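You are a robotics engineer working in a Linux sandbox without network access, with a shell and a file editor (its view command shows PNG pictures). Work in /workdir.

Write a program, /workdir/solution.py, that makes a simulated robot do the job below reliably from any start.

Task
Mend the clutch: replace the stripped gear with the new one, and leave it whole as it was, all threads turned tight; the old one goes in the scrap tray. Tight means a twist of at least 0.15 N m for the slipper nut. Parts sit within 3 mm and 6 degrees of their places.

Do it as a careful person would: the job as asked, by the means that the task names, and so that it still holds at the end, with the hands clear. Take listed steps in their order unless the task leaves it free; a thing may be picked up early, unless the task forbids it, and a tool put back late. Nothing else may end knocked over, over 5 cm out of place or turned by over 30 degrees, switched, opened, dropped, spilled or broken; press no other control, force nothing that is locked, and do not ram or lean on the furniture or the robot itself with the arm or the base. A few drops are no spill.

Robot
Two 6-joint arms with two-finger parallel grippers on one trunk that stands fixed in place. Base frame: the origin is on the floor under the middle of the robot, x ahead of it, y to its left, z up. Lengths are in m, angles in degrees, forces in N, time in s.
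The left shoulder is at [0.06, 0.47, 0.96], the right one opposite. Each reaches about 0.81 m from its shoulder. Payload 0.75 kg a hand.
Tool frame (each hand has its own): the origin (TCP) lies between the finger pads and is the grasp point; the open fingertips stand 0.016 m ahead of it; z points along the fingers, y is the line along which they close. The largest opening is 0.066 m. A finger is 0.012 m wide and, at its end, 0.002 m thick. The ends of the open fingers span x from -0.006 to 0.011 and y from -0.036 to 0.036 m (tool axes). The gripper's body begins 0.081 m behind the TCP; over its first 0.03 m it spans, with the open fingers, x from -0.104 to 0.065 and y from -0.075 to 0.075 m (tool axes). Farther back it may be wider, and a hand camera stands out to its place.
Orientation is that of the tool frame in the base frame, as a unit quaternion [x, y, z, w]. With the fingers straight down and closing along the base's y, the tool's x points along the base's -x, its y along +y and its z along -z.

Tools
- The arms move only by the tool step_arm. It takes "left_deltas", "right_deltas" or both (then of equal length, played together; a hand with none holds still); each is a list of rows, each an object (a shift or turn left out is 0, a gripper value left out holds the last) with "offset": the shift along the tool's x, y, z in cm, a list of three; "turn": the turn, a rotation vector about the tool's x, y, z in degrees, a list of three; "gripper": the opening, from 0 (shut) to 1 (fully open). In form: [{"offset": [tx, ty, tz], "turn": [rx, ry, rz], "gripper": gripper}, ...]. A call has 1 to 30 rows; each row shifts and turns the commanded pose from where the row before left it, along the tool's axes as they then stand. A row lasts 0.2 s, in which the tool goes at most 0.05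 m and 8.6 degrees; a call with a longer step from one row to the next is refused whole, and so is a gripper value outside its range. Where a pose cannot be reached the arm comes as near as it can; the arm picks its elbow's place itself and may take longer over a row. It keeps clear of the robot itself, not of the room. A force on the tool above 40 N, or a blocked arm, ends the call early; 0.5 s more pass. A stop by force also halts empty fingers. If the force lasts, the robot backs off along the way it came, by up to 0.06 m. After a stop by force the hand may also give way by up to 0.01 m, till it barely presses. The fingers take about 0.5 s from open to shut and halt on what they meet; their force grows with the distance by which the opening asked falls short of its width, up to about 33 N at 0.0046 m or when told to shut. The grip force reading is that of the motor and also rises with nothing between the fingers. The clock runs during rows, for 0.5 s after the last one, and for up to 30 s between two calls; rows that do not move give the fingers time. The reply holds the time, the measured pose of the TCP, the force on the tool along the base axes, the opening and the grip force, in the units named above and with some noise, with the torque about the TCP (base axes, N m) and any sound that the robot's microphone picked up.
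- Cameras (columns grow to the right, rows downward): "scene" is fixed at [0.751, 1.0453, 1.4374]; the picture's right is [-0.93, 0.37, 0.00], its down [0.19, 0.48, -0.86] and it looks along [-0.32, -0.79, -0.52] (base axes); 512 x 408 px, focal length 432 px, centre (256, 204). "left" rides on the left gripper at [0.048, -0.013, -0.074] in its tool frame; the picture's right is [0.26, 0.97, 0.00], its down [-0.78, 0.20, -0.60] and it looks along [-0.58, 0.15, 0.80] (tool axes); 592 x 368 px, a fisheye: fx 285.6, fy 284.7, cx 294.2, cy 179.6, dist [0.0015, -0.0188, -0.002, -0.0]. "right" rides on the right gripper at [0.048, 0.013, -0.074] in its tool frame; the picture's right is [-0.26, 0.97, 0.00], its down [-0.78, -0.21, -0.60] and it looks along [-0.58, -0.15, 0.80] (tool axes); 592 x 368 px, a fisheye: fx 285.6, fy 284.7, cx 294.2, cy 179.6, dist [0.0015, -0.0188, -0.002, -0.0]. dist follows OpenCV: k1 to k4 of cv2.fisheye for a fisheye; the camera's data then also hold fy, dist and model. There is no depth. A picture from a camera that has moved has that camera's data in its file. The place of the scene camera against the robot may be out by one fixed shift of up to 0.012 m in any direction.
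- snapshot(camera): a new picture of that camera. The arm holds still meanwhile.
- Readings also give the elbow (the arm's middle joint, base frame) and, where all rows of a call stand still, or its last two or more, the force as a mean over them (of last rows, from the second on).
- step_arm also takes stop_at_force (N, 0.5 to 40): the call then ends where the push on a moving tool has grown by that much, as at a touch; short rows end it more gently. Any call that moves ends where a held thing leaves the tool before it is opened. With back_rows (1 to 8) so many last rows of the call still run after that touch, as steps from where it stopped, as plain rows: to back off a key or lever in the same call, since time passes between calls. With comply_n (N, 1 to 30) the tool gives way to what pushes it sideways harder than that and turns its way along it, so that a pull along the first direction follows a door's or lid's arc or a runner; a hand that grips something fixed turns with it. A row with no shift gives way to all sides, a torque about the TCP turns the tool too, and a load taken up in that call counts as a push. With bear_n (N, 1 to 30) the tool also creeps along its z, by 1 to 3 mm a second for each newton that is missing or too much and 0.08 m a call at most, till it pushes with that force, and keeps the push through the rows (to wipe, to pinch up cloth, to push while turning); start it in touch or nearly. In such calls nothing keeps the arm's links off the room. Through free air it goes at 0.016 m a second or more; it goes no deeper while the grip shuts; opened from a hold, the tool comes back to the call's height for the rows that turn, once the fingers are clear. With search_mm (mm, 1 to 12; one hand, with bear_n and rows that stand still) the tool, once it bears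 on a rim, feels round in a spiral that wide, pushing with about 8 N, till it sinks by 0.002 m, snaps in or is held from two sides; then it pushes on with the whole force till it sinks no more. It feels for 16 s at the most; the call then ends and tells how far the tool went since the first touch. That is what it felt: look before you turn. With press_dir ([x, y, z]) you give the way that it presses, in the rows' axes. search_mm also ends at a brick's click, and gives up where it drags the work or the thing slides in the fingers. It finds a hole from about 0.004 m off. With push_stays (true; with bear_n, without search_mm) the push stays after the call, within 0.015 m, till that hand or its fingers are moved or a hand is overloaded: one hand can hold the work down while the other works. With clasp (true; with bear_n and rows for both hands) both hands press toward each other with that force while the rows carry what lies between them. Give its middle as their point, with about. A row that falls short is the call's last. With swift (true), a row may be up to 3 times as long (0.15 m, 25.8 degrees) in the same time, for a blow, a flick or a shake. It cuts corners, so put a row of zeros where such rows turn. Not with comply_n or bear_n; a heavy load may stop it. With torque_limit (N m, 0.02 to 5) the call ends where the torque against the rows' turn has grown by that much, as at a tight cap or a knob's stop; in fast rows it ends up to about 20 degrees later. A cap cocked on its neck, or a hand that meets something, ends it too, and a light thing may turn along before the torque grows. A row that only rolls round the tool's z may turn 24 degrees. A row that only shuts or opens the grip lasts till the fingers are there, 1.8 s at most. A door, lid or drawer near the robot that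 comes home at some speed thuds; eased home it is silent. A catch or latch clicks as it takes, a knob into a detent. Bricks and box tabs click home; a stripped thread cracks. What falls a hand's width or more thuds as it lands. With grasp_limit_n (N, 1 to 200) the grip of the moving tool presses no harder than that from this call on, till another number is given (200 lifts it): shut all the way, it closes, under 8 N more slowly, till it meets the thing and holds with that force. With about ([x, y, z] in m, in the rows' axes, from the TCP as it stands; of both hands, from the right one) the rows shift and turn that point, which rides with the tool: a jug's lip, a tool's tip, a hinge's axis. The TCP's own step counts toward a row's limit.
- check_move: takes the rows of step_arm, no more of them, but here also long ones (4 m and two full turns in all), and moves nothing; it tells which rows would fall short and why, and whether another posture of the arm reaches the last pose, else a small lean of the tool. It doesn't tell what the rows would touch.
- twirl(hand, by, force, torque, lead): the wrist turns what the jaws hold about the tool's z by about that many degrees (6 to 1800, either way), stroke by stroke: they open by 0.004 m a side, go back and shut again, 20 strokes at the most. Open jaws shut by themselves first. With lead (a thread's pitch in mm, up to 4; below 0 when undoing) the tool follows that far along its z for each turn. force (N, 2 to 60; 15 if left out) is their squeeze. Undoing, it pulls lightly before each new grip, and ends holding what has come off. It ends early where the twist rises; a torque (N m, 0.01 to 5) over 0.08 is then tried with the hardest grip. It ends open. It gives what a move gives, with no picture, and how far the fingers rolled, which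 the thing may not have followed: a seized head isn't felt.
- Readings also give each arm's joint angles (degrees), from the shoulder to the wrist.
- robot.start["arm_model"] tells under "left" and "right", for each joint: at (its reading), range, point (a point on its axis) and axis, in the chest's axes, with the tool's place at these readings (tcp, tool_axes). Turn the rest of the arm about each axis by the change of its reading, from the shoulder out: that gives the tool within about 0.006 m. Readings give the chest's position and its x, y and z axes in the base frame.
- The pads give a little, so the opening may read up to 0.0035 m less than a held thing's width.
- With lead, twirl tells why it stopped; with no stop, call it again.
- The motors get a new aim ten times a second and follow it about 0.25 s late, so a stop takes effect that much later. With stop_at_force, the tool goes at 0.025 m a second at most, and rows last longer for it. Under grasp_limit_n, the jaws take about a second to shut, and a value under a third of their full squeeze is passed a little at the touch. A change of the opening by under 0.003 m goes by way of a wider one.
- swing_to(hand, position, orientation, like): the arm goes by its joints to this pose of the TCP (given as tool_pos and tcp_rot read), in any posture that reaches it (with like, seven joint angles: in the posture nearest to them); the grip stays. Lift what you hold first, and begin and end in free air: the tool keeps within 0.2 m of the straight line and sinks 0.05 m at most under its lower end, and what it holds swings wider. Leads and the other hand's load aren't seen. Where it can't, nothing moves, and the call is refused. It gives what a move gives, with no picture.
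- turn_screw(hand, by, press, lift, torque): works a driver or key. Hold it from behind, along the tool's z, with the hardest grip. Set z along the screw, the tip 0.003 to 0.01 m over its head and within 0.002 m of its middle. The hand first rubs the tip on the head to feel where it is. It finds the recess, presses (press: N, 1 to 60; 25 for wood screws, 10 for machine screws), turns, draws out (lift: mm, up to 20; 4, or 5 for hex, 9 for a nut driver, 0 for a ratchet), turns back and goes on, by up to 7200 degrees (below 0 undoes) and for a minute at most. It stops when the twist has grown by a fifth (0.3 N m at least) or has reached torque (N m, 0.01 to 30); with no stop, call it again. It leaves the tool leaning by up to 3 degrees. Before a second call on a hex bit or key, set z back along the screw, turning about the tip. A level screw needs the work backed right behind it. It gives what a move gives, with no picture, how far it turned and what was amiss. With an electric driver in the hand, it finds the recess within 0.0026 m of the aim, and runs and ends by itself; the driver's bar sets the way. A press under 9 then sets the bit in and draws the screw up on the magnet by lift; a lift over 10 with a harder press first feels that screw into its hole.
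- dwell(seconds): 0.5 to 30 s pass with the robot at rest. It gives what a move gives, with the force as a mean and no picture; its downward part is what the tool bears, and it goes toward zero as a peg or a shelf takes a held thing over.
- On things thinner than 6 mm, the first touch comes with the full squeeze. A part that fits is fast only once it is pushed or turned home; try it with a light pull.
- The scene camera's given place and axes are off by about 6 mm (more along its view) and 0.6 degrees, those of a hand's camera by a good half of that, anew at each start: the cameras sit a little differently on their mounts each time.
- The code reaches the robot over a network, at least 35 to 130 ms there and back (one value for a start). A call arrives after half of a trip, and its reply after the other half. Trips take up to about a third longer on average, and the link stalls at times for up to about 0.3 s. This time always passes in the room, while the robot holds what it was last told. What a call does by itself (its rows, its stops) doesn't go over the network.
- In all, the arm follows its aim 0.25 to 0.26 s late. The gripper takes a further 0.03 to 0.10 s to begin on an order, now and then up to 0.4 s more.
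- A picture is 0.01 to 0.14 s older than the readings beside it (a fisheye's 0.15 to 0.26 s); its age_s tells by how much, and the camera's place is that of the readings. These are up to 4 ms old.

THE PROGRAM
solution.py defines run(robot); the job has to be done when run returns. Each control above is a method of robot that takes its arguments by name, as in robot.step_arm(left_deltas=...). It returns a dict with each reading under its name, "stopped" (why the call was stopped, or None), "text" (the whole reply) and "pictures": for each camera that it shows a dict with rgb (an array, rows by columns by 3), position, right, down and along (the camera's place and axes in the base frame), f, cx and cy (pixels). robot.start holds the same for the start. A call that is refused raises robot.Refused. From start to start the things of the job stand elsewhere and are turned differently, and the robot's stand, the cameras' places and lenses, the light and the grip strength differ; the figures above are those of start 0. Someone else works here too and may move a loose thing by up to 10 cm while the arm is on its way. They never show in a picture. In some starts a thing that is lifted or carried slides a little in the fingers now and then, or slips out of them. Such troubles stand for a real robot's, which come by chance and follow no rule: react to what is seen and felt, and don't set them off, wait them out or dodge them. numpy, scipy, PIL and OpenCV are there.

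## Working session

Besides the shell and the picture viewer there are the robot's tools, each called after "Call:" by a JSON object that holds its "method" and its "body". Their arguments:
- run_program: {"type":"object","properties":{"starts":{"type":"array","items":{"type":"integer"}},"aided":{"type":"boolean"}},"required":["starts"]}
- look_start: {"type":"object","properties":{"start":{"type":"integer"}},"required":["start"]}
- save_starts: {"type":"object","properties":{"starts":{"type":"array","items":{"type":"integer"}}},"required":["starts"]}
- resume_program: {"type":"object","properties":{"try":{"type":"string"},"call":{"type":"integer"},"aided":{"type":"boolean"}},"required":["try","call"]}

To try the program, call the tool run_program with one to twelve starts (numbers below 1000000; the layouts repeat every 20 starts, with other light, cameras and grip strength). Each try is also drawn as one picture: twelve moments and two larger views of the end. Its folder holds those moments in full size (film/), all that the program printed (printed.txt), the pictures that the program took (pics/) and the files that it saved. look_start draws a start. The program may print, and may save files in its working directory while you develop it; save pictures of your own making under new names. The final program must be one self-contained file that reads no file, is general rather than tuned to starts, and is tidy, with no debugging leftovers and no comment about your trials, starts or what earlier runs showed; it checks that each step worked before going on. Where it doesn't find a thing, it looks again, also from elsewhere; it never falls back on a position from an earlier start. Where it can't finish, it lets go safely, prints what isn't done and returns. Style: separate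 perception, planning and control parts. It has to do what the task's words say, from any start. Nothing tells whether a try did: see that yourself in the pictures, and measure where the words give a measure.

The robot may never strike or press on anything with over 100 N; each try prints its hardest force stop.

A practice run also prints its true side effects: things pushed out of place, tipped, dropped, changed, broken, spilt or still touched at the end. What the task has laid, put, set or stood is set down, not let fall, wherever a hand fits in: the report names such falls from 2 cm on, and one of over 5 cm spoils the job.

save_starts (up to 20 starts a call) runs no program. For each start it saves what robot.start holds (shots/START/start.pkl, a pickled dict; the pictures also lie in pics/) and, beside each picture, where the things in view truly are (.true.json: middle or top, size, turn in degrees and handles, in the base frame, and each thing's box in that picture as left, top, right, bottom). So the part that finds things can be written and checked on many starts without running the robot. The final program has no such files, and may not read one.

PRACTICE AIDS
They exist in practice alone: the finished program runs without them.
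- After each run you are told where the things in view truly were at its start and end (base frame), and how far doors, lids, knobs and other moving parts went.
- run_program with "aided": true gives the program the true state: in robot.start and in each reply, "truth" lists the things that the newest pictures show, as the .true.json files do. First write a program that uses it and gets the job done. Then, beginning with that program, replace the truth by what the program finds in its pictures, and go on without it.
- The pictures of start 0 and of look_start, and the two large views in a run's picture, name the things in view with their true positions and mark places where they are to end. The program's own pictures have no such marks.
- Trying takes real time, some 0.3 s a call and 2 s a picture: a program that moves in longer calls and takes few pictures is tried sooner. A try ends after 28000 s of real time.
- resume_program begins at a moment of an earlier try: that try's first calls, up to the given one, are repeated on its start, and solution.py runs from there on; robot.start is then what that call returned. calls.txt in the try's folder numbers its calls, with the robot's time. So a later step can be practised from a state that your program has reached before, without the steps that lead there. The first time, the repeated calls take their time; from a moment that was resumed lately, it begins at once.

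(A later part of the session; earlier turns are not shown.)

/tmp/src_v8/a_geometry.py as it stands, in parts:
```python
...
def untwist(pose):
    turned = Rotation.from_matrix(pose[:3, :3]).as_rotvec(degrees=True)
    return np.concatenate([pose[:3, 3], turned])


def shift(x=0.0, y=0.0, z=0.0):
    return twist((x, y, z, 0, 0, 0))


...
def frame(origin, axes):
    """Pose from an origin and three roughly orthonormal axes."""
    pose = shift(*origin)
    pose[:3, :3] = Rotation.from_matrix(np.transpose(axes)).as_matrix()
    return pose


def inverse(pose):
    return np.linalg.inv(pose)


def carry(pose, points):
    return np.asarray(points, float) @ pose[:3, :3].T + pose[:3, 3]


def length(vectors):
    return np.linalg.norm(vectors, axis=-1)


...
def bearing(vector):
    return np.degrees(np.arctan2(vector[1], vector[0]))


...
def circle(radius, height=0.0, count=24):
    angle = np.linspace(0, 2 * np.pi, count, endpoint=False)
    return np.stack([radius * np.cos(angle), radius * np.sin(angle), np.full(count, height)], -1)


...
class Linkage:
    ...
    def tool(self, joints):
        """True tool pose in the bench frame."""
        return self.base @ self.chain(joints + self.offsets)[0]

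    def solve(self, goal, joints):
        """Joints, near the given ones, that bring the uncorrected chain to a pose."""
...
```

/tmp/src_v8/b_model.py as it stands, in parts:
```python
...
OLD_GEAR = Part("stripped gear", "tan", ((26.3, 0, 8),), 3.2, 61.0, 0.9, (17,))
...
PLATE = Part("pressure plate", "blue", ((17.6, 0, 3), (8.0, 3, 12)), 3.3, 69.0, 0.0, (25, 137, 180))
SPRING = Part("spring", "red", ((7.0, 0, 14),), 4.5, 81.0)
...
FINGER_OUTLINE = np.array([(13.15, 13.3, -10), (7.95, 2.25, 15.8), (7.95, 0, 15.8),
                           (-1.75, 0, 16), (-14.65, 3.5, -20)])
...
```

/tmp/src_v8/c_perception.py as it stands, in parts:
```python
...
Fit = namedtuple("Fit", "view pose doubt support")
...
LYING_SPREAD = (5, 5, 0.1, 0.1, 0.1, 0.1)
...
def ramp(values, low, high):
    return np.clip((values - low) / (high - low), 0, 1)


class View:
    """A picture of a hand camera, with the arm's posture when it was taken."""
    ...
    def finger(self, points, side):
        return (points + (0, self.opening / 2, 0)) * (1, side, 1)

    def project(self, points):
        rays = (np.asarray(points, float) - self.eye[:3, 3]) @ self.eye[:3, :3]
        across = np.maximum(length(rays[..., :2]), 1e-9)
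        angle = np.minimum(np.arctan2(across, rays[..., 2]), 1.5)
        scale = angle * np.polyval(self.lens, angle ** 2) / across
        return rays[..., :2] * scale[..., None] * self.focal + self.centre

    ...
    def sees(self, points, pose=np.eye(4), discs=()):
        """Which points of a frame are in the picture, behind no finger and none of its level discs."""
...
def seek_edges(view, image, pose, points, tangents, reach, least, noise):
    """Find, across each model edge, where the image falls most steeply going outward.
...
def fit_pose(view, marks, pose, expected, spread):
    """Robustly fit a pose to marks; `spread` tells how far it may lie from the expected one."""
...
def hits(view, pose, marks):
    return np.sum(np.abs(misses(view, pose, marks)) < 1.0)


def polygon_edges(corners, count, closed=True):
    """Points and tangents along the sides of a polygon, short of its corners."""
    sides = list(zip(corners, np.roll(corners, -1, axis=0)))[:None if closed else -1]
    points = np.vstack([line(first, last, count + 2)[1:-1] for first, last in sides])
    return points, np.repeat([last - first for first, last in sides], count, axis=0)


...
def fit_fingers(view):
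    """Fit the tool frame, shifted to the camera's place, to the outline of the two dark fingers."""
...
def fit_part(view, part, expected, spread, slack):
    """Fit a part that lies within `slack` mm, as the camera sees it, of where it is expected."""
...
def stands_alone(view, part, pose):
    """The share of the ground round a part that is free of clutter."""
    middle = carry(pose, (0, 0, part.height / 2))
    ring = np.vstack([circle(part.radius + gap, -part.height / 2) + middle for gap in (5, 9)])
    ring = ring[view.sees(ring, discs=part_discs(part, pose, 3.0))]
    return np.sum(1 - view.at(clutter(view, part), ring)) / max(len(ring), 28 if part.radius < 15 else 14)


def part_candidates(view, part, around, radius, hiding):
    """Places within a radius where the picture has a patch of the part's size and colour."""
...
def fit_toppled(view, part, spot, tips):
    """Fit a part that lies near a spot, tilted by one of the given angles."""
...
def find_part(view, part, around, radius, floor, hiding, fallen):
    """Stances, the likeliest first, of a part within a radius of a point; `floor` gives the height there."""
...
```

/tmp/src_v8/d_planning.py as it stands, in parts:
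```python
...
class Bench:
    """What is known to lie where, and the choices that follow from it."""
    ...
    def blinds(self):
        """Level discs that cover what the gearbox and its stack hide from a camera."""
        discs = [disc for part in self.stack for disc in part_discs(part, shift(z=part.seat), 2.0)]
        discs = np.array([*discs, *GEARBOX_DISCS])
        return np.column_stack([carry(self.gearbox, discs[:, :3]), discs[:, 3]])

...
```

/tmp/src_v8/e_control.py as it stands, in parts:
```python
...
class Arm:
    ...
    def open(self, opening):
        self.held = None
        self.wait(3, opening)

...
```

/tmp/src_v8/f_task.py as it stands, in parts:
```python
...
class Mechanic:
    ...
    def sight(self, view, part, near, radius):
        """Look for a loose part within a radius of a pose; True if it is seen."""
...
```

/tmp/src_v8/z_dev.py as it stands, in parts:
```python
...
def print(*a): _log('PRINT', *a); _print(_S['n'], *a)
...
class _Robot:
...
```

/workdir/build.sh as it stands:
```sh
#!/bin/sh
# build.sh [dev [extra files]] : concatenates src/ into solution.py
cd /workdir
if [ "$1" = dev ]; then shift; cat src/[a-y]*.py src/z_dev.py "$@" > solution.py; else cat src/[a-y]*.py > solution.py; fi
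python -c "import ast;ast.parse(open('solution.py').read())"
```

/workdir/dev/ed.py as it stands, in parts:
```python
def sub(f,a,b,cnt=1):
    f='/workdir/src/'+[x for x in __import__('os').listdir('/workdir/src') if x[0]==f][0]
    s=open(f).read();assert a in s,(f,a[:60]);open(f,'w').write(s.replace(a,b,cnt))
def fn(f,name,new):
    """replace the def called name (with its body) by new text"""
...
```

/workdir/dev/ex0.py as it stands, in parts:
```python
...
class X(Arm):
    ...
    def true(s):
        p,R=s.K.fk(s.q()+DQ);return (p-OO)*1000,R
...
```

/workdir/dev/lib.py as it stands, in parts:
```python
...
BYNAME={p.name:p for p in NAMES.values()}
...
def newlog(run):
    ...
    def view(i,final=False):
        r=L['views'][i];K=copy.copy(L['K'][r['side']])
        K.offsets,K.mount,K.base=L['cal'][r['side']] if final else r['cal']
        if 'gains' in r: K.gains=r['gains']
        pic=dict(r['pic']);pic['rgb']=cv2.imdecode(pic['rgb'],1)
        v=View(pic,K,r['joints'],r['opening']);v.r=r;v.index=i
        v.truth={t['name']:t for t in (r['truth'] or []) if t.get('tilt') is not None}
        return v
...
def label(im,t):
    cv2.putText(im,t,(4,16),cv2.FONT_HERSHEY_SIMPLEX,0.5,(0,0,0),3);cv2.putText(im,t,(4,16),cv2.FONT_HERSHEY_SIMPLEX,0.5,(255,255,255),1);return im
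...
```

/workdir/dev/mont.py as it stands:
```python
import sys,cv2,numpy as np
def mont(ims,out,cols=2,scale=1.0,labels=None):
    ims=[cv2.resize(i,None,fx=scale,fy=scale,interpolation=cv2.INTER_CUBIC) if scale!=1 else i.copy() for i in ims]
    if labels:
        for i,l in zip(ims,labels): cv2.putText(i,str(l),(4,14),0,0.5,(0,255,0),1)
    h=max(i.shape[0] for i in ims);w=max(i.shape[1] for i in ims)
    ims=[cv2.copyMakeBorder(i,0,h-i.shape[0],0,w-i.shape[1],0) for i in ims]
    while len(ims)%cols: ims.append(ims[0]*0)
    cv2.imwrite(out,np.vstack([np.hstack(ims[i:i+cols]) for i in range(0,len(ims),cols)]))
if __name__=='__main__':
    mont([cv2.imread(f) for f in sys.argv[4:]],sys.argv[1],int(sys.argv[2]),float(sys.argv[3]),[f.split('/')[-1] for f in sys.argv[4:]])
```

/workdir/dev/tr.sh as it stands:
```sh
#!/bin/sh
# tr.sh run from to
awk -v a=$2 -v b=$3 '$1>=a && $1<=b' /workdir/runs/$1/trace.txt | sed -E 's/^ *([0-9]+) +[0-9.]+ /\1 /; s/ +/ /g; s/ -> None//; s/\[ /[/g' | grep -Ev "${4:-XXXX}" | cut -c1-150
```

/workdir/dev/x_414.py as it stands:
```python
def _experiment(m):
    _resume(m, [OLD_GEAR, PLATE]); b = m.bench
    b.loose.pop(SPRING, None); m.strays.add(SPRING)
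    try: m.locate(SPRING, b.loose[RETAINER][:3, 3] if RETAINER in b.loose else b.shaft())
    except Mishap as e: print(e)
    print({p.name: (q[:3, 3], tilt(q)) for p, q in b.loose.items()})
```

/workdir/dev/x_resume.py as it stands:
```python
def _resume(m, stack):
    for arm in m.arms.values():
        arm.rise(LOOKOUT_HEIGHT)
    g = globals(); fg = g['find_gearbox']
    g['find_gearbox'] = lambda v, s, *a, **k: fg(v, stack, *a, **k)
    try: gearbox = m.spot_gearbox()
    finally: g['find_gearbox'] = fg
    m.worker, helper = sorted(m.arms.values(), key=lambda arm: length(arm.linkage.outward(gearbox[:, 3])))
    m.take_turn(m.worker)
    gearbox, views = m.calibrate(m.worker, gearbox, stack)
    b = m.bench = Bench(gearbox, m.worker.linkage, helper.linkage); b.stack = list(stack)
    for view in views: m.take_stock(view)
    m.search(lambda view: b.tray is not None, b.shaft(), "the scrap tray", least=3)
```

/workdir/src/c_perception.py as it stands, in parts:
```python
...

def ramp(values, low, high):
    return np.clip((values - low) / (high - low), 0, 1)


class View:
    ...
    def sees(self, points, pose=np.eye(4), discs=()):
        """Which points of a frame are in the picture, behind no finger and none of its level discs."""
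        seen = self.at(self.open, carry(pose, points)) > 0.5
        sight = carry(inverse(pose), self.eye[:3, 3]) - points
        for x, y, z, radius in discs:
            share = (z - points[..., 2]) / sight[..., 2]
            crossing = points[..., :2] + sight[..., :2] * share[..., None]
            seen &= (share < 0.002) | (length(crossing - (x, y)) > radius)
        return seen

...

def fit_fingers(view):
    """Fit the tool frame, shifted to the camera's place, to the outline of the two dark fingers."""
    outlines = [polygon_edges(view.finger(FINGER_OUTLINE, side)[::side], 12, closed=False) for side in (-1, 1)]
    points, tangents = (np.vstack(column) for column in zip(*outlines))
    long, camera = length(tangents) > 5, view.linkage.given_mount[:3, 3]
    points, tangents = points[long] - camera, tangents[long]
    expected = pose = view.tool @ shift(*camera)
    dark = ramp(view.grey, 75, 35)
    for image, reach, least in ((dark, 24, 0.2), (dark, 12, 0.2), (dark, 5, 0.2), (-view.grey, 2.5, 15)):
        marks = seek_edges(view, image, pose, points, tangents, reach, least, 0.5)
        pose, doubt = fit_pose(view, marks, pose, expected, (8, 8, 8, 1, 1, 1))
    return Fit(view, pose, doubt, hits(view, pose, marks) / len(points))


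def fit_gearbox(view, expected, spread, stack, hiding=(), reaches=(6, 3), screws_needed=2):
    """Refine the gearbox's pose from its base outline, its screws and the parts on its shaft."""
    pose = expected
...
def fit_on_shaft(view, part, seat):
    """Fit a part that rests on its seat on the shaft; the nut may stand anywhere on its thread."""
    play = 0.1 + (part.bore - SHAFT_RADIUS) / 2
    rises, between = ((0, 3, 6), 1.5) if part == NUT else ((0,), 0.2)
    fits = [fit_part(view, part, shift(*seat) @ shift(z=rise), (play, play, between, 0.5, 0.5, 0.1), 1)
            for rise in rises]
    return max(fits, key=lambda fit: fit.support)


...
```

Call:
{"method": "resume_program", "body": {"try": "031_start414", "call": 250, "aided": true}}

```text
start 414: the program crashed; ended at 348 s after 0 calls; force stops 0; side effects: none; picture: runs/032_start414/film.png
truly, at the start (base frame, m): new gear middle [0.493, 0.197, 0.854], turned -61.0 degrees; pressure plate middle [0.368, 0.26, 0.925], turned -90.0 degrees; slipper nut middle [0.368, 0.26, 0.958], turned -90.0 degrees; stripped gear middle [0.368, 0.26, 0.915], turned -90.0 degrees; scrap tray top [0.379, 0.116, 0.854], turned -104.0 degrees; steering wheel middle [0.566, 0.406, 1.002], turned to 0.0 degrees (shut 0.0, open 35.0); gearbox middle [0.378, 0.26, 0.906], turned -90.0 degrees; steering trim knob middle [0.607, 0.418, 1.043], turned to -0.0 degrees (shut -90.0, open 90.0); transmitter power switch middle [0.607, 0.467, 1.042], slid to 0.0 (shut 0.0, open 0.008); radio transmitter middle [0.61, 0.432, 0.966], turned -90.0 degrees; yellow-ringed spare front wheel middle [0.56, 0.3, 0.867], turned -90.0 degrees; scrap tray middle [0.379, 0.116, 0.86], turned -104.0 degrees
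truly, at the end (base frame, m): new gear middle [0.493, 0.197, 0.854], turned -61.0 degrees; pressure plate middle [0.368, 0.26, 0.925], turned -90.0 degrees; slipper spring middle [0.437, 0.371, 0.858], turned -123.0 degrees; spring retainer middle [0.407, 0.375, 0.854], turned -92.0 degrees; slipper nut middle [0.347, 0.376, 0.855], turned -129.0 degrees; stripped gear middle [0.368, 0.26, 0.915], turned -90.0 degrees; scrap tray top [0.379, 0.116, 0.854], turned -104.0 degrees; steering wheel middle [0.566, 0.406, 1.002], turned to 0.0 degrees (shut 0.0, open 35.0); yellow-ringed spare front wheel middle [0.56, 0.3, 0.867], turned -90.0 degrees; gearbox middle [0.378, 0.26, 0.906], turned -90.0 degrees; radio transmitter middle [0.61, 0.432, 0.966], turned -90.0 degrees; truer switch middle [0.594, 0.204, 0.89], slid to 0.0 (shut 0.0, open 0.012); truing lever middle [0.626, 0.153, 1.005], turned to -0.0 degrees (shut 0.0, open 28.0); scrap tray middle [0.379, 0.116, 0.86], turned -104.0 degrees; tyre truer middle [0.65, 0.13, 0.91], turned -90.0 degrees; white-ringed spare front wheel middle [0.75, 0.31, 0.867], turned -90.0 degrees
truly, parts that move: steering wheel turns from 0 (shut) to 35 (open) degrees: 0 at the start, 0 to 0 on the way, 0 at the end; steering trim knob turns from -90 (shut) to 90 (open) degrees: -0 at the start, -0 to -0 on the way, -0 at the end; transmitter power switch slides from 0 (shut) to 8 (open) mm: 0 at the start, 0 to 0 on the way, 0 at the end; truing lever turns from 0 (shut) to 28 (open) degrees: -0 at the start, -0 to -0 on the way, -0 at the end; truer switch slides from 0 (shut) to 12 (open) mm: 0 at the start, 0 to 0 on the way, 0 at the end
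Traceback (most recent call last):
  File "solution.py", line 1802, in run
    m = _S['m'] = Mechanic(_Robot(robot))
                  ~~~~~~~~^^^^^^^^^^^^^^^
  File "solution.py", line 1276, in __init__
    self.arms = {side: Arm(robot, side) for side in ("left", "right")}
                       ~~~^^^^^^^^^^^^^
  File "solution.py", line 1073, in __init__
    self.linkage = Linkage(robot.start, side)
                   ~~~~~~~^^^^^^^^^^^^^^^^^^^
  File "solution.py", line 135, in __init__
    picture = start["pictures"][side]
              ~~~~~~~~~~~~~~~~~^^^^^^
KeyError: 'right'

Traceback (most recent call last):
  File "solution.py", line 1808, in run
    _pk.dump(dict(start=dict(robot.start), views=_S['views'], calls=_S['calls'], cal={s: (a.linkage.offsets, a.linkage.mount, a.linkage.base) for s, a in _S['m'].arms.items()}), open('log.pkl', 'wb'))
                                                                                                                                                          ~~^^^^^
KeyError: 'm'
```

```bash
cd /workdir && cat >> dev/x_resume.py <<'EOF'
def _init(s, r):
    s.r = r; s.Refused = r.Refused; s.start = dict(r.start)
    s.start['pictures'] = {c: r.snapshot(camera=c)['pictures'][c] for c in ('left', 'right')}
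_Robot.__init__ = _init
EOF
./build.sh dev dev/x_resume.py dev/x_414.py
```

```text
(no output)
```

Call:
{"method": "resume_program", "body": {"try": "031_start414", "call": 250, "aided": true}}

```text
start 414: the program ran to its end; ended at 397 s after 29 calls; force stops 0; side effects: none; picture: runs/033_start414/film.png
truly, at the start (base frame, m): new gear middle [0.493, 0.197, 0.854], turned -61.0 degrees; pressure plate middle [0.368, 0.26, 0.925], turned -90.0 degrees; slipper nut middle [0.368, 0.26, 0.958], turned -90.0 degrees; stripped gear middle [0.368, 0.26, 0.915], turned -90.0 degrees; scrap tray top [0.379, 0.116, 0.854], turned -104.0 degrees; steering wheel middle [0.566, 0.406, 1.002], turned to 0.0 degrees (shut 0.0, open 35.0); gearbox middle [0.378, 0.26, 0.906], turned -90.0 degrees; steering trim knob middle [0.607, 0.418, 1.043], turned to -0.0 degrees (shut -90.0, open 90.0); transmitter power switch middle [0.607, 0.467, 1.042], slid to 0.0 (shut 0.0, open 0.008); radio transmitter middle [0.61, 0.432, 0.966], turned -90.0 degrees; yellow-ringed spare front wheel middle [0.56, 0.3, 0.867], turned -90.0 degrees; scrap tray middle [0.379, 0.116, 0.86], turned -104.0 degrees
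truly, at the end (base frame, m): new gear middle [0.493, 0.197, 0.854], turned -61.0 degrees; pressure plate middle [0.368, 0.26, 0.925], turned -90.0 degrees; slipper spring middle [0.437, 0.371, 0.858], turned -123.0 degrees; spring retainer middle [0.407, 0.375, 0.854], turned -92.0 degrees; slipper nut middle [0.347, 0.376, 0.855], turned -129.0 degrees; stripped gear middle [0.368, 0.26, 0.915], turned -90.0 degrees; scrap tray top [0.379, 0.116, 0.854], turned -104.0 degrees; gearbox middle [0.378, 0.26, 0.906], turned -90.0 degrees; steering wheel middle [0.566, 0.406, 1.002], turned to 0.0 degrees (shut 0.0, open 35.0); yellow-ringed spare front wheel middle [0.56, 0.3, 0.867], turned -90.0 degrees; steering trim knob middle [0.607, 0.418, 1.043], turned to -0.0 degrees (shut -90.0, open 90.0); radio transmitter middle [0.61, 0.432, 0.966], turned -90.0 degrees; transmitter power switch middle [0.607, 0.467, 1.042], slid to 0.0 (shut 0.0, open 0.008); throttle trigger middle [0.61, 0.459, 0.951], turned to -0.0 degrees (shut 0.0, open 24.0); scrap tray middle [0.379, 0.116, 0.86], turned -104.0 degrees; truing lever middle [0.626, 0.153, 1.005], turned to -0.0 degrees (shut 0.0, open 28.0)
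truly, parts that move: steering wheel turns from 0 (shut) to 35 (open) degrees: 0 at the start, 0 to 0 on the way, 0 at the end; steering trim knob turns from -90 (shut) to 90 (open) degrees: -0 at the start, -0 to -0 on the way, -0 at the end; transmitter power switch slides from 0 (shut) to 8 (open) mm: 0 at the start, 0 to 0 on the way, 0 at the end; truer switch slides from 0 (shut) to 12 (open) mm: 0 at the start, 0 to 0 on the way, 0 at the end; truing lever turns from 0 (shut) to 28 (open) degrees: -0 at the start, -0 to -0 on the way, -0 at the end; truer arbor turns from 0 (shut) to 360 (open) degrees: -0 at the start, -0 to -0 on the way, -0 at the end; throttle trigger turns from 0 (shut) to 24 (open) degrees: -0 at the start, -0 to -0 on the way, -0 at the end
27 {'new gear': (array([486.79, 191.59,  -0.01]), np.float64(0.003240391109138241)), 'spring retainer': (array([401.55, 370.34,   0.01]), np.float64(0.004750997655853027)), 'slipper nut': (array([341.21, 371.59,  -0.01]), np.float64(0.011046144865919691)), 'spring': (array([431.45, 365.91,   0.  ]), np.float64(90.0))}
```

```bash
cd /workdir && ./build.sh dev
```

```text
(no output)
```

Call:
{"method": "run_program", "body": {"starts": [414,419], "aided": true}}

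```text
start 414: the program ran to its end; ended at 825 s after 734 calls; force stops 0; side effects: none; picture: runs/034_start414/film.png
truly, at the start (base frame, m): new gear middle [0.493, 0.197, 0.854], turned -61.0 degrees; pressure plate middle [0.368, 0.26, 0.925], turned -90.0 degrees; slipper nut middle [0.368, 0.26, 0.958], turned -90.0 degrees; stripped gear middle [0.368, 0.26, 0.915], turned -90.0 degrees; scrap tray top [0.379, 0.116, 0.854], turned -104.0 degrees; steering wheel middle [0.566, 0.406, 1.002], turned to 0.0 degrees (shut 0.0, open 35.0); gearbox middle [0.378, 0.26, 0.906], turned -90.0 degrees; steering trim knob middle [0.607, 0.418, 1.043], turned to -0.0 degrees (shut -90.0, open 90.0); transmitter power switch middle [0.607, 0.467, 1.042], slid to 0.0 (shut 0.0, open 0.008); radio transmitter middle [0.61, 0.432, 0.966], turned -90.0 degrees; yellow-ringed spare front wheel middle [0.56, 0.3, 0.867], turned -90.0 degrees; scrap tray middle [0.379, 0.116, 0.86], turned -104.0 degrees
truly, at the end (base frame, m): new gear middle [0.368, 0.26, 0.915], turned 107.0 degrees; pressure plate middle [0.368, 0.26, 0.925], turned -101.0 degrees; slipper spring middle [0.368, 0.26, 0.938], turned -104.0 degrees; slipper nut middle [0.367, 0.26, 0.958], turned -173.0 degrees; stripped gear middle [0.381, 0.116, 0.858], turned -140.0 degrees; scrap tray top [0.379, 0.116, 0.854], turned -104.0 degrees; gearbox middle [0.377, 0.26, 0.906], turned -91.0 degrees; steering wheel middle [0.566, 0.406, 1.002], turned to 0.0 degrees (shut 0.0, open 35.0); scrap tray middle [0.379, 0.116, 0.86], turned -104.0 degrees; radio transmitter middle [0.61, 0.432, 0.966], turned -90.0 degrees; yellow-ringed spare front wheel middle [0.56, 0.3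, 0.867], turned -90.0 degrees
truly, parts that move: steering wheel turns from 0 (shut) to 35 (open) degrees: 0 at the start, 0 to 0 on the way, 0 at the end; steering trim knob turns from -90 (shut) to 90 (open) degrees: -0 at the start, -0 to -0 on the way, -0 at the end; transmitter power switch slides from 0 (shut) to 8 (open) mm: 0 at the start, 0 to 0 on the way, 0 at the end; truing lever turns from 0 (shut) to 28 (open) degrees: -0 at the start, -0 to -0 on the way, -0 at the end; truer switch slides from 0 (shut) to 12 (open) mm: 0 at the start, 0 to 0 on the way, 0 at the end; truer arbor turns from 0 (shut) to 360 (open) degrees: -0 at the start, -0 to -0 on the way, -0 at the end; throttle trigger turns from 0 (shut) to 24 (open) degrees: -0 at the start, -0 to -0 on the way, -0 at the end
196 Setback: the spring has left the fingers.
731 The nut is tight: it resists with 0.35 N m.
734 The clutch is mended.

start 419: the program ran to its end; ended at 1172 s after 1014 calls; force stops 0; side effects: none; picture: runs/034_start419/film.png
truly, at the start (base frame, m): new gear middle [0.468, 0.036, 0.854], turned -22.0 degrees; pressure plate middle [0.418, 0.16, 0.925], turned -90.0 degrees; slipper spring middle [0.418, 0.16, 0.938], turned -90.0 degrees; slipper nut middle [0.418, 0.16, 0.958], turned -90.0 degrees; stripped gear middle [0.418, 0.16, 0.915], turned -90.0 degrees; scrap tray top [0.471, -0.105, 0.854], turned -160.0 degrees; gearbox middle [0.428, 0.16, 0.906], turned -90.0 degrees; scrap tray middle [0.471, -0.105, 0.86], turned -160.0 degrees; steering wheel middle [0.616, 0.306, 1.002], turned to 0.0 degrees (shut 0.0, open 35.0); steering trim knob middle [0.657, 0.318, 1.043], turned to -0.0 degrees (shut -90.0, open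 90.0); yellow-ringed spare front wheel middle [0.61, 0.2, 0.867], turned -90.0 degrees; transmitter power switch middle [0.657, 0.367, 1.042], slid to 0.0 (shut 0.0, open 0.008); truing lever middle [0.676, 0.053, 1.005], turned to -0.0 degrees (shut 0.0, open 28.0); radio transmitter middle [0.66, 0.332, 0.966], turned -90.0 degrees; throttle trigger middle [0.66, 0.359, 0.951], turned to -0.0 degrees (shut 0.0, open 24.0); sanding block middle [0.64, -0.165, 0.865], turned 0.0 degrees
truly, at the end (base frame, m): new gear middle [0.417, 0.16, 0.915], turned 14.0 degrees; pressure plate middle [0.417, 0.16, 0.925], turned -93.0 degrees; slipper spring middle [0.417, 0.16, 0.938], turned -93.0 degrees; slipper nut middle [0.417, 0.16, 0.958], turned -178.0 degrees; stripped gear middle [0.467, -0.106, 0.858], turned -141.0 degrees; scrap tray top [0.472, -0.105, 0.854], turned -160.0 degrees; steering wheel middle [0.616, 0.306, 1.002], turned to 0.0 degrees (shut 0.0, open 35.0); gearbox middle [0.427, 0.16, 0.906], turned -90.0 degrees; clutch leaflet middle [0.443, 0.667, 0.983], turned -95.0 degrees
truly, parts that move: steering wheel turns from 0 (shut) to 35 (open) degrees: 0 at the start, 0 to 0 on the way, 0 at the end; steering trim knob turns from -90 (shut) to 90 (open) degrees: -0 at the start, -0 to -0 on the way, -0 at the end; transmitter power switch slides from 0 (shut) to 8 (open) mm: 0 at the start, 0 to 0 on the way, 0 at the end; truing lever turns from 0 (shut) to 28 (open) degrees: -0 at the start, -0 to -0 on the way, -0 at the end; throttle trigger turns from 0 (shut) to 24 (open) degrees: -0 at the start, -0 to -0 on the way, -0 at the end; truer arbor turns from 0 (shut) to 360 (open) degrees: -0 at the start, -0 to -0 on the way, -0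 at the end; truer switch slides from 0 (shut) to 12 (open) mm: 0 at the start, 0 to 0 on the way, 0 at the end
402 Setback: the right camera's views of the gearbox do not agree.
421 Setback: the right camera's views of the gearbox do not agree.
1011 The nut is tight: it resists with 0.27 N m.
1014 The clutch is mended.
```

```bash
cd /workdir; dev/tr.sh 034_start414 185 290 'settle|feel|held'; echo; dev/tr.sh 034_start419 375 450
```

```text
192 > set_down spring on the bench
195 TRUTH v29 slipper spring [453. 362. 143.] tilt 1
195 take_stock v29 [0] tray [372.62 112.03 -0. ] whi(487,192) bra(342,371) bla(403,370)
196 PRINT Setback: the spring has left the fingers.
198 > bring spring on the bench
198 > recover spring
198 > locate spring [448.09 355.51 54.1 ]
198 > search [448.09 355.51 54.1 ] the spring
202 TRUTH v30 slipper spring [454. 361. 7.] tilt 0
202 take_stock v30 [0] tray [372.1 112.02 -0.01] whi(487,192) bra(342,371) bla(402,370) red(449,356)
204 confirm spring -> True [1] [449.41 356.3 -0.01]
204 > bring pressure plate on the bench
204 > take_from_shaft pressure plate on the bench
207 track_gearbox v32 -> True [0] [362.76 255.99 0.2 -0.05 -0.04 -0.38] [362.67 256.09 113.2 ]
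207 sight_on_shaft v32 pressure plate -> 0.19 [0] True
212 seize pressure plate left/0 [365.66 255.51 85.65] [3] [3.19 0. 16.77 -0.03 0.13 0.05] o=35.0
224 > set_down pressure plate on the bench
227 TRUTH v33 pressure plate [331. 434. 143.] tilt 1
227 take_stock v33 [0] tray [369.31 108.44 -0. ] whi(487,192) bra(342,371) bla(402,370) red(449,356)
243 TRUTH v34 pressure plate [333. 434. 6.] tilt 0
243 confirm pressure plate -> True [1] [328.94 430.87 0.03]
243 > bring stripped gear in the scrap tray
243 > take_from_shaft stripped gear in the scrap tray
248 track_gearbox v35 -> True [0] [362.64 256.09 0.03 0.01 -0.03 -0.44] [362.58 256.07 113.03]
248 sight_on_shaft v35 stripped gear -> -0.01 [0] True
258 seize stripped gear left/0 [365.56 255.53 78.98] [8] [2.95 0. 17.43 0.09 -0.13 0.16] o=52.9
271 > set_down stripped gear in the scrap tray
275 TRUTH v36 stripped gear [375. 112. 138.] tilt 0
275 take_stock v36 [0] tray [373.11 110.8 -0. ] whi(487,191) bra(342,371) bla(402,370) red(449,356) blu(328,430)
286 TRUTH v37 stripped gear [381. 116. 8.] tilt 0
286 confirm stripped gear -> True [1] [374.18 111.19 3.98]
286 > bring new gear on the shaft
286 > take_from_bench new gear on the shaft

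375 > calibrate right [410.94 150.6 -0.01] ()
402 PRINT Setback: the right camera's views of the gearbox do not agree.
402 > bring stripped gear in the scrap tray
402 > take_from_bench stripped gear in the scrap tray
402 > calibrate right [410.94 150.6 -0.01] ()
421 PRINT Setback: the right camera's views of the gearbox do not agree.
421 > bring stripped gear in the scrap tray
421 > take_from_bench stripped gear in the scrap tray
421 > calibrate right [410.94 150.6 -0.01] ()
435 cal [-0.04 0.13 0.06 0.73 1.97 -1.52] [1.6 -1.3 -1.23] [407. 163.25 -0.45 0.34 0.14 -0.24] [1.58 2.62 1.44 3.3 2.74 3.72] 1
439 confirm stripped gear -> True [1] [347.97 -20.14 -0.03]
444 settle right [349.47 -17.54 21.92] 1.00 [4] [-0.1 1. 0.67 0.19 -0.22 0.05]
450 feel right [349.47 -17.54 15.97] -> 0.59 [6] [-0.8 1.19 3.46 0.18 0.2 0.09]
```

```bash
cd /workdir && cat > /tmp/f1.py <<'EOF'
import sys; sys.path.insert(0,'/workdir/dev')
from lib import *
L=newlog('034_start419'); ims=[]
for i,r in enumerate(L['views']):
    if 'calibrate' in r['where']:
        v=L['view'](i); f=fit_fingers(v)
        cam=v.linkage.given_mount[:3,3]
        print(i,r['side'],'%.2f'%f.support,untwist(inverse(v.tool@shift(*cam))@f.pose),v.opening)
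        if r['side']=='right' and len(ims)<4:
            pts=np.vstack([polygon_edges(v.finger(FINGER_OUTLINE,s)[::s],12,closed=False)[0] for s in(-1,1)])-cam
            im=np.uint8(v.rgb[...,::-1]).copy()
            for p in v.project(carry(f.pose,pts)): cv2.circle(im,tuple(np.int32(np.round(p))),1,(0,255,0),-1)
            ims.append(label(im,'%d %.2f'%(i,f.support)))
cv2.imwrite('/tmp/m.png',np.vstack([np.hstack(ims[:2]),np.hstack(ims[2:4])]))
EOF
python /tmp/f1.py
```

```text
4 left 0.75 [ 3.5  -1.3  -4.68  0.18 -0.12  0.18] 65.9
5 left 0.79 [ 3.3  -1.37 -4.71  0.19  0.03  0.06] 65.9
6 left 0.44 [ 0.77  2.06 -6.02  2.21  0.52 -0.1 ] 65.9
7 left 0.96 [ 3.27 -1.96 -4.63 -0.09  0.03 -0.06] 65.9
8 left 1.00 [ 3.45 -1.67 -4.67  0.07 -0.08  0.  ] 65.9
9 left 0.97 [ 3.46 -1.77 -4.59  0.07 -0.1  -0.05] 65.9
43 right 0.47 [-1.53  1.35 -6.09  0.57  0.58 -0.5 ] 65.9
44 right 0.64 [ 1.12  2.07 -5.91  0.18 -0.65  1.02] 65.9
45 right 0.75 [  4.78  -6.54 -13.66   0.11  -0.6   -2.25] 65.9
46 right 0.61 [ 0.76  2.52 -6.3   0.4  -0.4   1.13] 65.9
47 right 0.74 [ 0.89  2.16 -6.17  0.23 -0.47  1.02] 65.9
48 right 0.67 [-10.45  -0.85  -3.2    1.36   5.39  -1.08] 65.9
49 right 0.56 [ 0.05  0.5  -6.92 -0.43  0.35  0.48] 65.9
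50 right 0.75 [  4.62  -6.98 -13.96  -0.1   -0.44  -2.36] 65.9
51 right 0.50 [ 1.12  3.64 -5.47  0.71 -0.71  1.73] 65.9
52 right 0.46 [-0.4   1.19 -5.97  0.31 -0.05 -0.19] 65.9
53 right 0.75 [ 0.78  2.02 -6.21  0.15 -0.4   0.98] 65.9
54 right 0.76 [  4.47  -6.39 -13.78   0.19  -0.4   -2.19] 65.9
55 right 0.46 [ 0.32  6.12 -4.29  1.33 -0.39  3.09] 65.9
56 right 0.75 [ 1.07  2.32 -6.04  0.31 -0.6   1.07] 65.9
57 right 0.57 [-10.73   0.65  -2.96   1.92   5.34  -0.43] 65.9
58 right 0.71 [ 0.55  1.14 -6.35 -0.15 -0.18  0.74] 65.9
59 right 0.68 [  4.43  -6.56 -13.94   0.08  -0.31  -2.21] 65.9
60 right 0.46 [ 0.43 11.45  0.38  2.25 -1.19  6.44] 65.9
61 right 0.42 [-0.86  1.44 -5.78  0.5   0.15 -0.27] 65.9
62 right 0.62 [ 1.3   2.07 -5.79  0.17 -0.8   1.04] 65.9
63 right 0.89 [-1.09 -2.58  0.07  0.08 -0.25 -0.41] 65.9
64 right 0.46 [ 0.41  8.91 -1.71  1.77 -0.86  4.88] 65.9
65 right 0.74 [ 1.03  2.06 -6.17  0.2  -0.56  0.97] 65.9
66 right 0.53 [-10.83   2.15  -2.65   2.46   5.1    0.27] 65.9
67 right 0.71 [ 0.52  1.22 -6.45 -0.13 -0.15  0.75] 65.9
```

View /tmp/m.png

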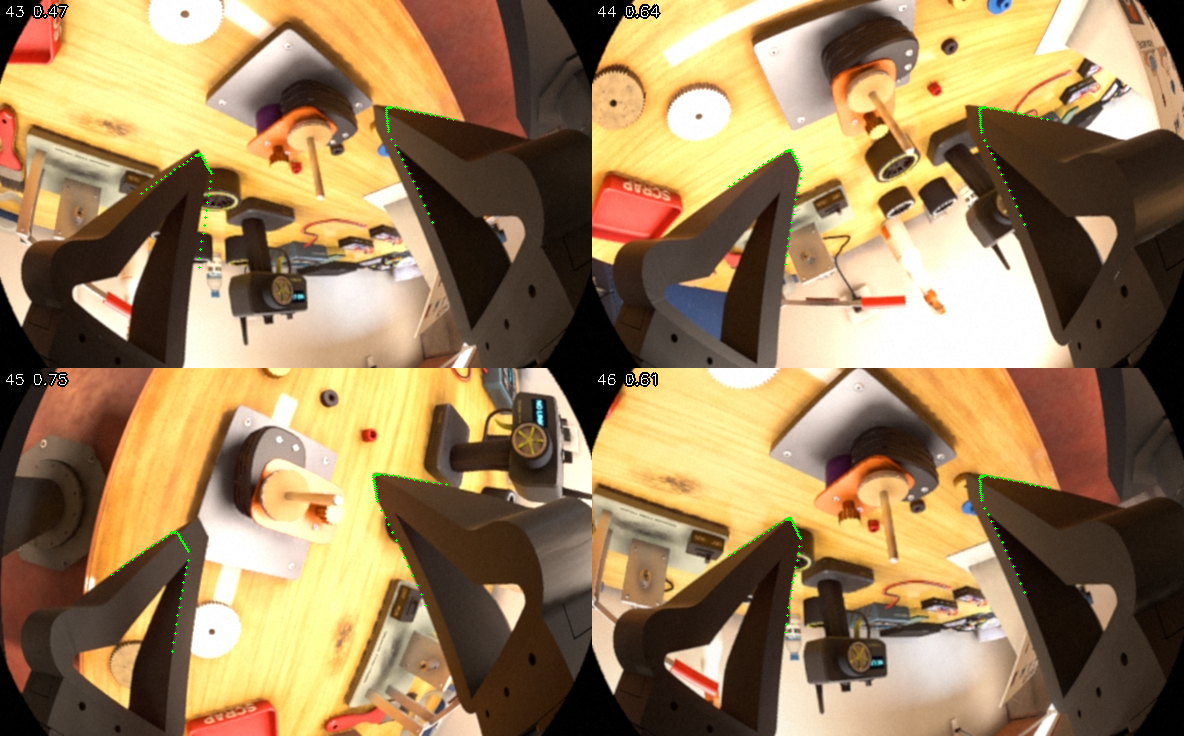

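```bash
cd /workdir && cat dev/ed.py; ls runs/*/log.pkl | wc -l; ls runs/*/log.pkl | cut -d/ -f2 | tr '\n' ' '; ls shots | wc -l; cat dev/t_fing.py
```

```text
def sub(f,a,b,cnt=1):
    f='/workdir/src/'+[x for x in __import__('os').listdir('/workdir/src') if x[0]==f][0]
    s=open(f).read();assert a in s,(f,a[:60]);open(f,'w').write(s.replace(a,b,cnt))
def fn(f,name,new):
    """replace the def called name (with its body) by new text"""
    import ast
    f='/workdir/src/'+[x for x in __import__('os').listdir('/workdir/src') if x[0]==f][0]
    s=open(f).read();n=[n for n in ast.walk(ast.parse(s)) if isinstance(n,ast.FunctionDef) and n.name==name];assert len(n)==1,(name,len(n));n=n[0]
    L=s.split('\n');a=min([n.lineno]+[d.lineno for d in n.decorator_list])
    if new: L[a-1:n.end_lineno]=new.strip('\n').split('\n')
    else: L[a-1:n.end_lineno+(1 if n.col_offset else 2)]=[]
    open(f,'w').write('\n'.join(L))
122
002_start0 003_start0 006_start0 007_start0 008_start0 009_start0 010_start0 011_start0 012_start1 012_start10 012_start14 012_start2 012_start3 012_start9 013_start14 014_start1 014_start12 014_start3 014_start6 014_start8 014_start9 015_start0 015_start17 015_start5 016_start22 016_start24 016_start27 016_start30 016_start31 016_start33 016_start35 016_start36 017_start31 017_start40 017_start41 017_start43 018_start44 018_start45 018_start46 018_start47 018_start48 018_start49 018_start50 018_start51 018_start58 018_start59 018_start61 018_start63 019_start60 019_start62 020_start45 020_start50 020_start51 020_start58 020_start64 020_start67 020_start70 020_start71 020_start73 020_start75 020_start78 020_start79 021_start67 021_start70 021_start73 021_start80 021_start82 021_start83 021_start86 021_start88 021_start89 021_start92 021_start97 022_start101 022_start103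 022_start110 022_start111 022_start117 022_start118 022_start129 022_start81 022_start94 022_start96 022_start98 022_start99 023_start110 023_start129 023_start135 023_start139 023_start148 023_start161 023_start81 023_start99 024_start132 024_start146 026_start206 027_start206 027_start212 027_start213 027_start214 027_start215 027_start216 027_start217 027_start218 027_start219 027_start221 027_start226 027_start229 029_start212 029_start229 029_start304 029_start305 029_start307 029_start309 029_start310 029_start311 029_start314 029_start319 030_start305 033_start414 034_start414 034_start419 40
import sys;sys.path.insert(0,'dev')
from lib import *
CAL=pickle.load(open('/tmp/cal.pkl','rb'))
K,V=oldlog('008_start0');K.offsets,K.mount,G=CAL['003_start0']
for v in V:v.place()
px=lambda p:(np.array(p)+.5)/2.5-.5+(130,70)
H={29:{-1:[(186,84),(183,143),(0,114),(13,527)],1:[(621,184),(596,233),(850,328),(642,550)]},17:{-1:[(308,107),(297,168),(0,185),(168,550)],1:[(511,156),(491,211),(850,380),(519,550)]}}
for k in range(2):
    r=least_squares(lambda x:np.concatenate([V[i].project(carry(V[i].tool@turn(z=x[3])@shift(y=x[4]),V[i].finger(x[:3],s)))-px(H[i][s][k]) for i in H for s in(-1,1)]),(0,0,16,0,0));print(r.x,r.fun)
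W=[v for v in V if 'parked' in v.tag or 'above' in v.tag]
def outline(x): return np.array([(x[0],x[1],-10),(x[2],x[3],x[4]),(x[2],x[5],x[4]),(x[6],x[5],x[7]),(x[8],x[9],-20)])
x=np.array([20,10,8.5,1,14.5,0,-2,16,-8,0,0,0]);x0=x.copy()
for k,a,b,z in((2,0,(8.3,1.5,15.8),-10),(3,8,(-1.8,0,16),-20)):
    def e(y):
        o=[]
        for j,(i,s) in enumerate((i,s) for i in H for s in(-1,1)):
            o+=list(V[i].project(carry(V[i].tool,V[i].finger(b+(np.array([*y[:2],z])-b)*y[2+j],s)))-px(H[i][s][k]))
        return o
    r=least_squares(e,[*x[a:a+2],1,1,1,1]);print(r.x,r.fun);x[a:a+2]=r.x[:2]
x0=x.copy()
def pts(v,x):
    o=[polygon_edges(v.finger(outline(x),s)[::s],12,closed=False) for s in(-1,1)]
    P,T=(np.vstack(c) for c in zip(*o));k=length(T[:,[0,2]])>1
    return carry(turn(z=x[10])@shift(y=x[11]),P[k]),T[k]
for reach in(4,3,2):
    M=[]
    for v in W:
        P,T=pts(v,x);m=seek_edges(v,-v.grey,v.tool,P,T,reach,15,.5);M.append((v,m,[np.argmin(length(P-p)) for p in m.points]))
    r=least_squares(lambda x:np.concatenate([misses(v,v.tool,m._replace(points=pts(v,x)[0][i])) for v,m,i in M]+[(x-x0)/[10,10,1,1,1,.3,1,1,10,3,.2,1]]),x,loss='cauchy',f_scale=reach/6);x=r.x;print(x,len(r.fun),np.median(abs(r.fun)))
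print(outline(x))
mont([draw(v,np.array([290,190]),340,2,carry(v.tool,pts(v,x)[0]),m,gamma=0.5)[100:550] for v,m,i in M[-4::3]],'/tmp/m.png',2)
```

```bash
cd /workdir && cat > dev/t_fing2.py <<'EOF'
import sys; sys.path.insert(0,'/workdir/dev')
from lib import *
from multiprocessing import Pool
def ff(view, level):
    outlines = [polygon_edges(view.finger(FINGER_OUTLINE, side)[::side], 12, closed=False) for side in (-1, 1)]
    points, tangents = (np.vstack(column) for column in zip(*outlines))
    long, camera = length(tangents) > 5, view.linkage.given_mount[:3, 3]
    points, tangents = points[long] - camera, tangents[long]
    expected = pose = view.tool @ shift(*camera)
    dark = ramp(view.grey, level+20, level-20)
    for image, reach, least in ((dark, 24, 0.2), (dark, 12, 0.2), (dark, 5, 0.2), (-view.grey, 2.5, 15)):
        marks = seek_edges(view, image, pose, points, tangents, reach, least, 0.5)
        pose, doubt = fit_pose(view, marks, pose, expected, (8, 8, 8, 1, 1, 1))
    return hits(view, pose, marks) / len(points), untwist(inverse(expected)@pose)
LV=(40,55,80,105,135)
def job(run):
    try: L=newlog(run)
    except Exception as e: return []
    out=[]
    for side in ('left','right'):
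        idx=[i for i,r in enumerate(L['views']) if 'calibrate' in r['where'] and r['side']==side][:6]
        if idx: out.append((run,side,[[ff(L['view'](i),l) for l in LV] for i in idx]))
    return out
if __name__=='__main__':
    runs=[p.split('/')[-2] for p in sorted(glob.glob('/workdir/runs/*/log.pkl'))]
    seen=set();R=[]
    for r in runs[::-1]:
        if r>='016' and r.split('_')[1] not in seen: seen.add(r.split('_')[1]);R.append(r)
    with Pool(2) as p: res=sum(p.map(job,R),[])
    pickle.dump(res,open('/tmp/fing.pkl','wb'))
EOF
time python dev/t_fing2.py; cat > /tmp/f2.py <<'EOF'
import pickle,numpy as np
np.set_printoptions(precision=2,suppress=True,linewidth=200)
res=pickle.load(open('/tmp/fing.pkl','rb'))
print(len(res))
for name,cols in (('55',[1]),('80',[2]),('105',[3]),('135',[4]),('55+105',[1,3]),('55,80,135',[1,2,4]),('all',[0,1,2,3,4])):
    n=[];bad=0;worst=0
    for run,side,V in res:
        allf=[f for v in V for f in v]; ref=np.median([f[1] for f in allf if f[0]>=max(g[0] for g in allf)-0.03],axis=0)
        F=[max((v[c] for c in cols),key=lambda f:f[0]) for v in V]; F=[f for f in F if f[0]>0.8]
        n.append(len(F)); e=[np.abs(f[1]-ref)[:3].max() for f in F]; bad+=sum(x>1.5 for x in e); worst=max([worst]+e)
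    print(name,np.bincount(n),'bad',bad,worst)
EOF
python /tmp/f2.py
```

```text
118
55 [ 1  0  4  4 17 26 66] bad 1 6.159409170056847
80 [ 0  0  1  2  7 20 88] bad 0 0.7746491502713155
105 [ 0  0  0  1  9 14 94] bad 0 0.7166815722956557
135 [ 0  1  1  6  8 21 81] bad 0 0.8001014761734773
55+105 [ 0  0  0  1  7 15 95] bad 0 0.7621971861326529
55,80,135 [ 0  0  0  1  5 13 99] bad 0 0.8001014761734773
all [ 0  0  0  1  5 13 99] bad 0 0.8001014761734773
real	1m19.677s
user	2m19.429s
sys	0m15.365s
```

```bash
cd /workdir && python - <<'EOF'
import sys; sys.path.insert(0,'dev')
from ed import *
fn('c','fit_fingers','''
def fit_fingers(view):
    """Fit the tool frame, shifted to the camera's place, to the outline of the two dark fingers."""
    outlines = [polygon_edges(view.finger(FINGER_OUTLINE, side)[::side], 12, closed=False) for side in (-1, 1)]
    points, tangents = (np.vstack(column) for column in zip(*outlines))
    long, camera = length(tangents) > 5, view.linkage.given_mount[:3, 3]
    points, tangents = points[long] - camera, tangents[long]
    expected, fits = view.tool @ shift(*camera), []
    for shade in (60, 95, 135):
        pose, dark = expected, ramp(view.grey, shade + 20, shade - 20)
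        for image, reach, least in ((dark, 24, 0.2), (dark, 12, 0.2), (dark, 5, 0.2), (-view.grey, 2.5, 15)):
            marks = seek_edges(view, image, pose, points, tangents, reach, least, 0.5)
            pose, doubt = fit_pose(view, marks, pose, expected, (8, 8, 8, 1, 1, 1))
        fits.append(Fit(view, pose, doubt, hits(view, pose, marks) / len(points)))
    return best_of(fits)
''')
sub('c','''def ramp(values, low, high):''','''def best_of(fits):
    return max(fits, key=lambda fit: fit.support)


def ramp(values, low, high):''')
sub('c','''    fits = [fit_part(view, part, shift(*seat) @ shift(z=rise), (play, play, between, 0.5, 0.5, 0.1), 1)
            for rise in rises]
    return max(fits, key=lambda fit: fit.support)''','''    return best_of(fit_part(view, part, shift(*seat) @ shift(z=rise), (play, play, between, 0.5, 0.5, 0.1), 1)
                   for rise in rises)''')
sub('c','''        for x, y, z, radius in discs:
            share = (z - points[..., 2]) / sight[..., 2]
''','''        climb = np.where(sight[..., 2] == 0, 1e-9, sight[..., 2])
        for x, y, z, radius in discs:
            share = (z - points[..., 2]) / climb
''')
EOF
diff -r src /tmp/src_v8 | grep -c '^[<>]'; ls runs/031_start417/pics | grep png | tr '\n' ' '
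```

```text
26
000_left.png 000_right.png 000_scene.png 008_left.png 012_left.png 014_left.png 017_left.png 019_left.png 022_left.png 025_left.png 028_left.png 030_left.png 033_left.png 035_left.png 038_left.png 042_left.png 070_left.png 095_left.png 101_left.png 105_left.png 115_left.png 132_left.png 148_left.png 164_left.png 175_left.png 184_left.png 200_left.png 208_left.png 213_left.png 230_left.png 245_left.png 251_left.png 268_left.png 281_left.png 286_left.png 312_left.png 329_left.png 334_left.png 355_left.png 374_left.png 379_left.png 412_left.png 430_left.png 437_right.png 439_right.png 441_right.png 444_right.png 447_right.png 449_right.png 454_right.png 467_right.png 489_right.png 495_left.png 528_left.png 602_left.png 607_left.png 631_left.png 633_left.png 637_left.png 641_left.png 643_left.png 646_left.png 649_left.png 653_left.png 656_left.png 659_left.png 661_left.png 663_left.png 667_left.png 670_left.png 673_left.png 675_left.png 680_left.png 683_left.png 686_left.png 688_left.png 690_left.png 694_left.png 697_left.png 699_left.png 701_left.png 704_left.png 708_left.png 711_left.png 713_left.png 715_left.png 719_left.png 722_left.png 725_left.png 727_left.png 731_left.png 734_left.png 737_left.png 740_left.png 743_left.png 747_left.png 750_left.png 753_left.png 755_left.png 758_left.png 761_left.png 764_left.png 766_left.png 768_left.png 770_left.png 773_left.png 776_left.png 778_left.png 782_left.png 785_left.png 788_left.png 790_left.png 792_left.png 794_left.png 796_left.png 799_left.png 801_left.png 803_left.png 
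```

```bash
cd /workdir && cat >> dev/lib.py <<'EOF'
import json
def cleanlog(run, calrun, side='left', opening=66):
    """views of an untraced run, with the calibration of a traced run of the same start"""
    L=newlog(calrun);K=L['K'][side];K.offsets,K.mount,K.base=L['cal'][side]
    last=[r for r in L['views'] if r['side']==side][-1];K.gains=last['gains']
    def view(n,opening=opening):
        f=f'/workdir/runs/{run}/pics/{n:03d}_{side}';pic=json.load(open(f+'.json'));pic['rgb']=cv2.imread(f+'.png')[...,::-1]
        eye=frame(1000*np.array(pic['position']),[pic['right'],pic['down'],pic['along']])
        return View(pic,K,K.solve(eye@inverse(K.given_mount),last['joints']),opening)
    ns=sorted(int(p.split('/')[-1].split('_')[0]) for p in glob.glob(f'/workdir/runs/{run}/pics/*_{side}.png'))
    return L,view,ns
EOF
cat > /tmp/f3.py <<'EOF'
import sys; sys.path.insert(0,'/workdir/dev')
from lib import *
L,view,ns=cleanlog('031_start414','033_start414')
r=L['views'][-1]; b=Bench(r['gearbox'],L['K']['left'],L['K']['right']); b.stack=[OLD_GEAR,PLATE]; b.tray=r['tray']
b.loose={BYNAME[k]:q for k,q in r['loose'].items()}; true=b.loose.pop(SPRING); print(true[:3,3],bearing(true[:,2]))
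for n in [n for n in ns if 249<=n<=290 or 390<n<=400]:
    v=view(n); c=part_candidates(v,SPRING,v.eye[:2,3],280,b.blinds())
    o=[]
    for s in c:
        s=np.append(s,0); f=fit_part(v,SPRING,shift(*s),LYING_SPREAD,5); t=fit_toppled(v,SPRING,s,[90])
        o.append('%s up %.2f top %.2f al %.2f'%(np.int32(s[:2]),f.support,t.support,stands_alone(v,SPRING,t.pose) if t.pose is not None else -1))
    print(n,bool(v.sees(true[None,:3,3])[0]),o,[np.int32(s[:2,3]) for s in find_part(v,SPRING,v.eye[:2,3],280,b.floor,b.blinds(),True)])
EOF
python /tmp/f3.py
```

```text
Traceback (most recent call last):
  File "/tmp/f3.py", line 3, in <module>
    L,view,ns=cleanlog('031_start414','033_start414')
              ~~~~~~~~^^^^^^^^^^^^^^^^^^^^^^^^^^^^^^^
  File "/workdir/dev/lib.py", line 58, in cleanlog
    L=newlog(calrun);K=L['K'][side];K.offsets,K.mount,K.base=L['cal'][side]
  File "/workdir/dev/lib.py", line 32, in newlog
    L['K']={s:Linkage(L['start'],s) for s in('left','right')}
              ~~~~~~~^^^^^^^^^^^^^^
  File "/workdir/src/a_geometry.py", line 135, in __init__
    picture = start["pictures"][side]
              ~~~~~~~~~~~~~~~~~^^^^^^
KeyError: 'right'
```

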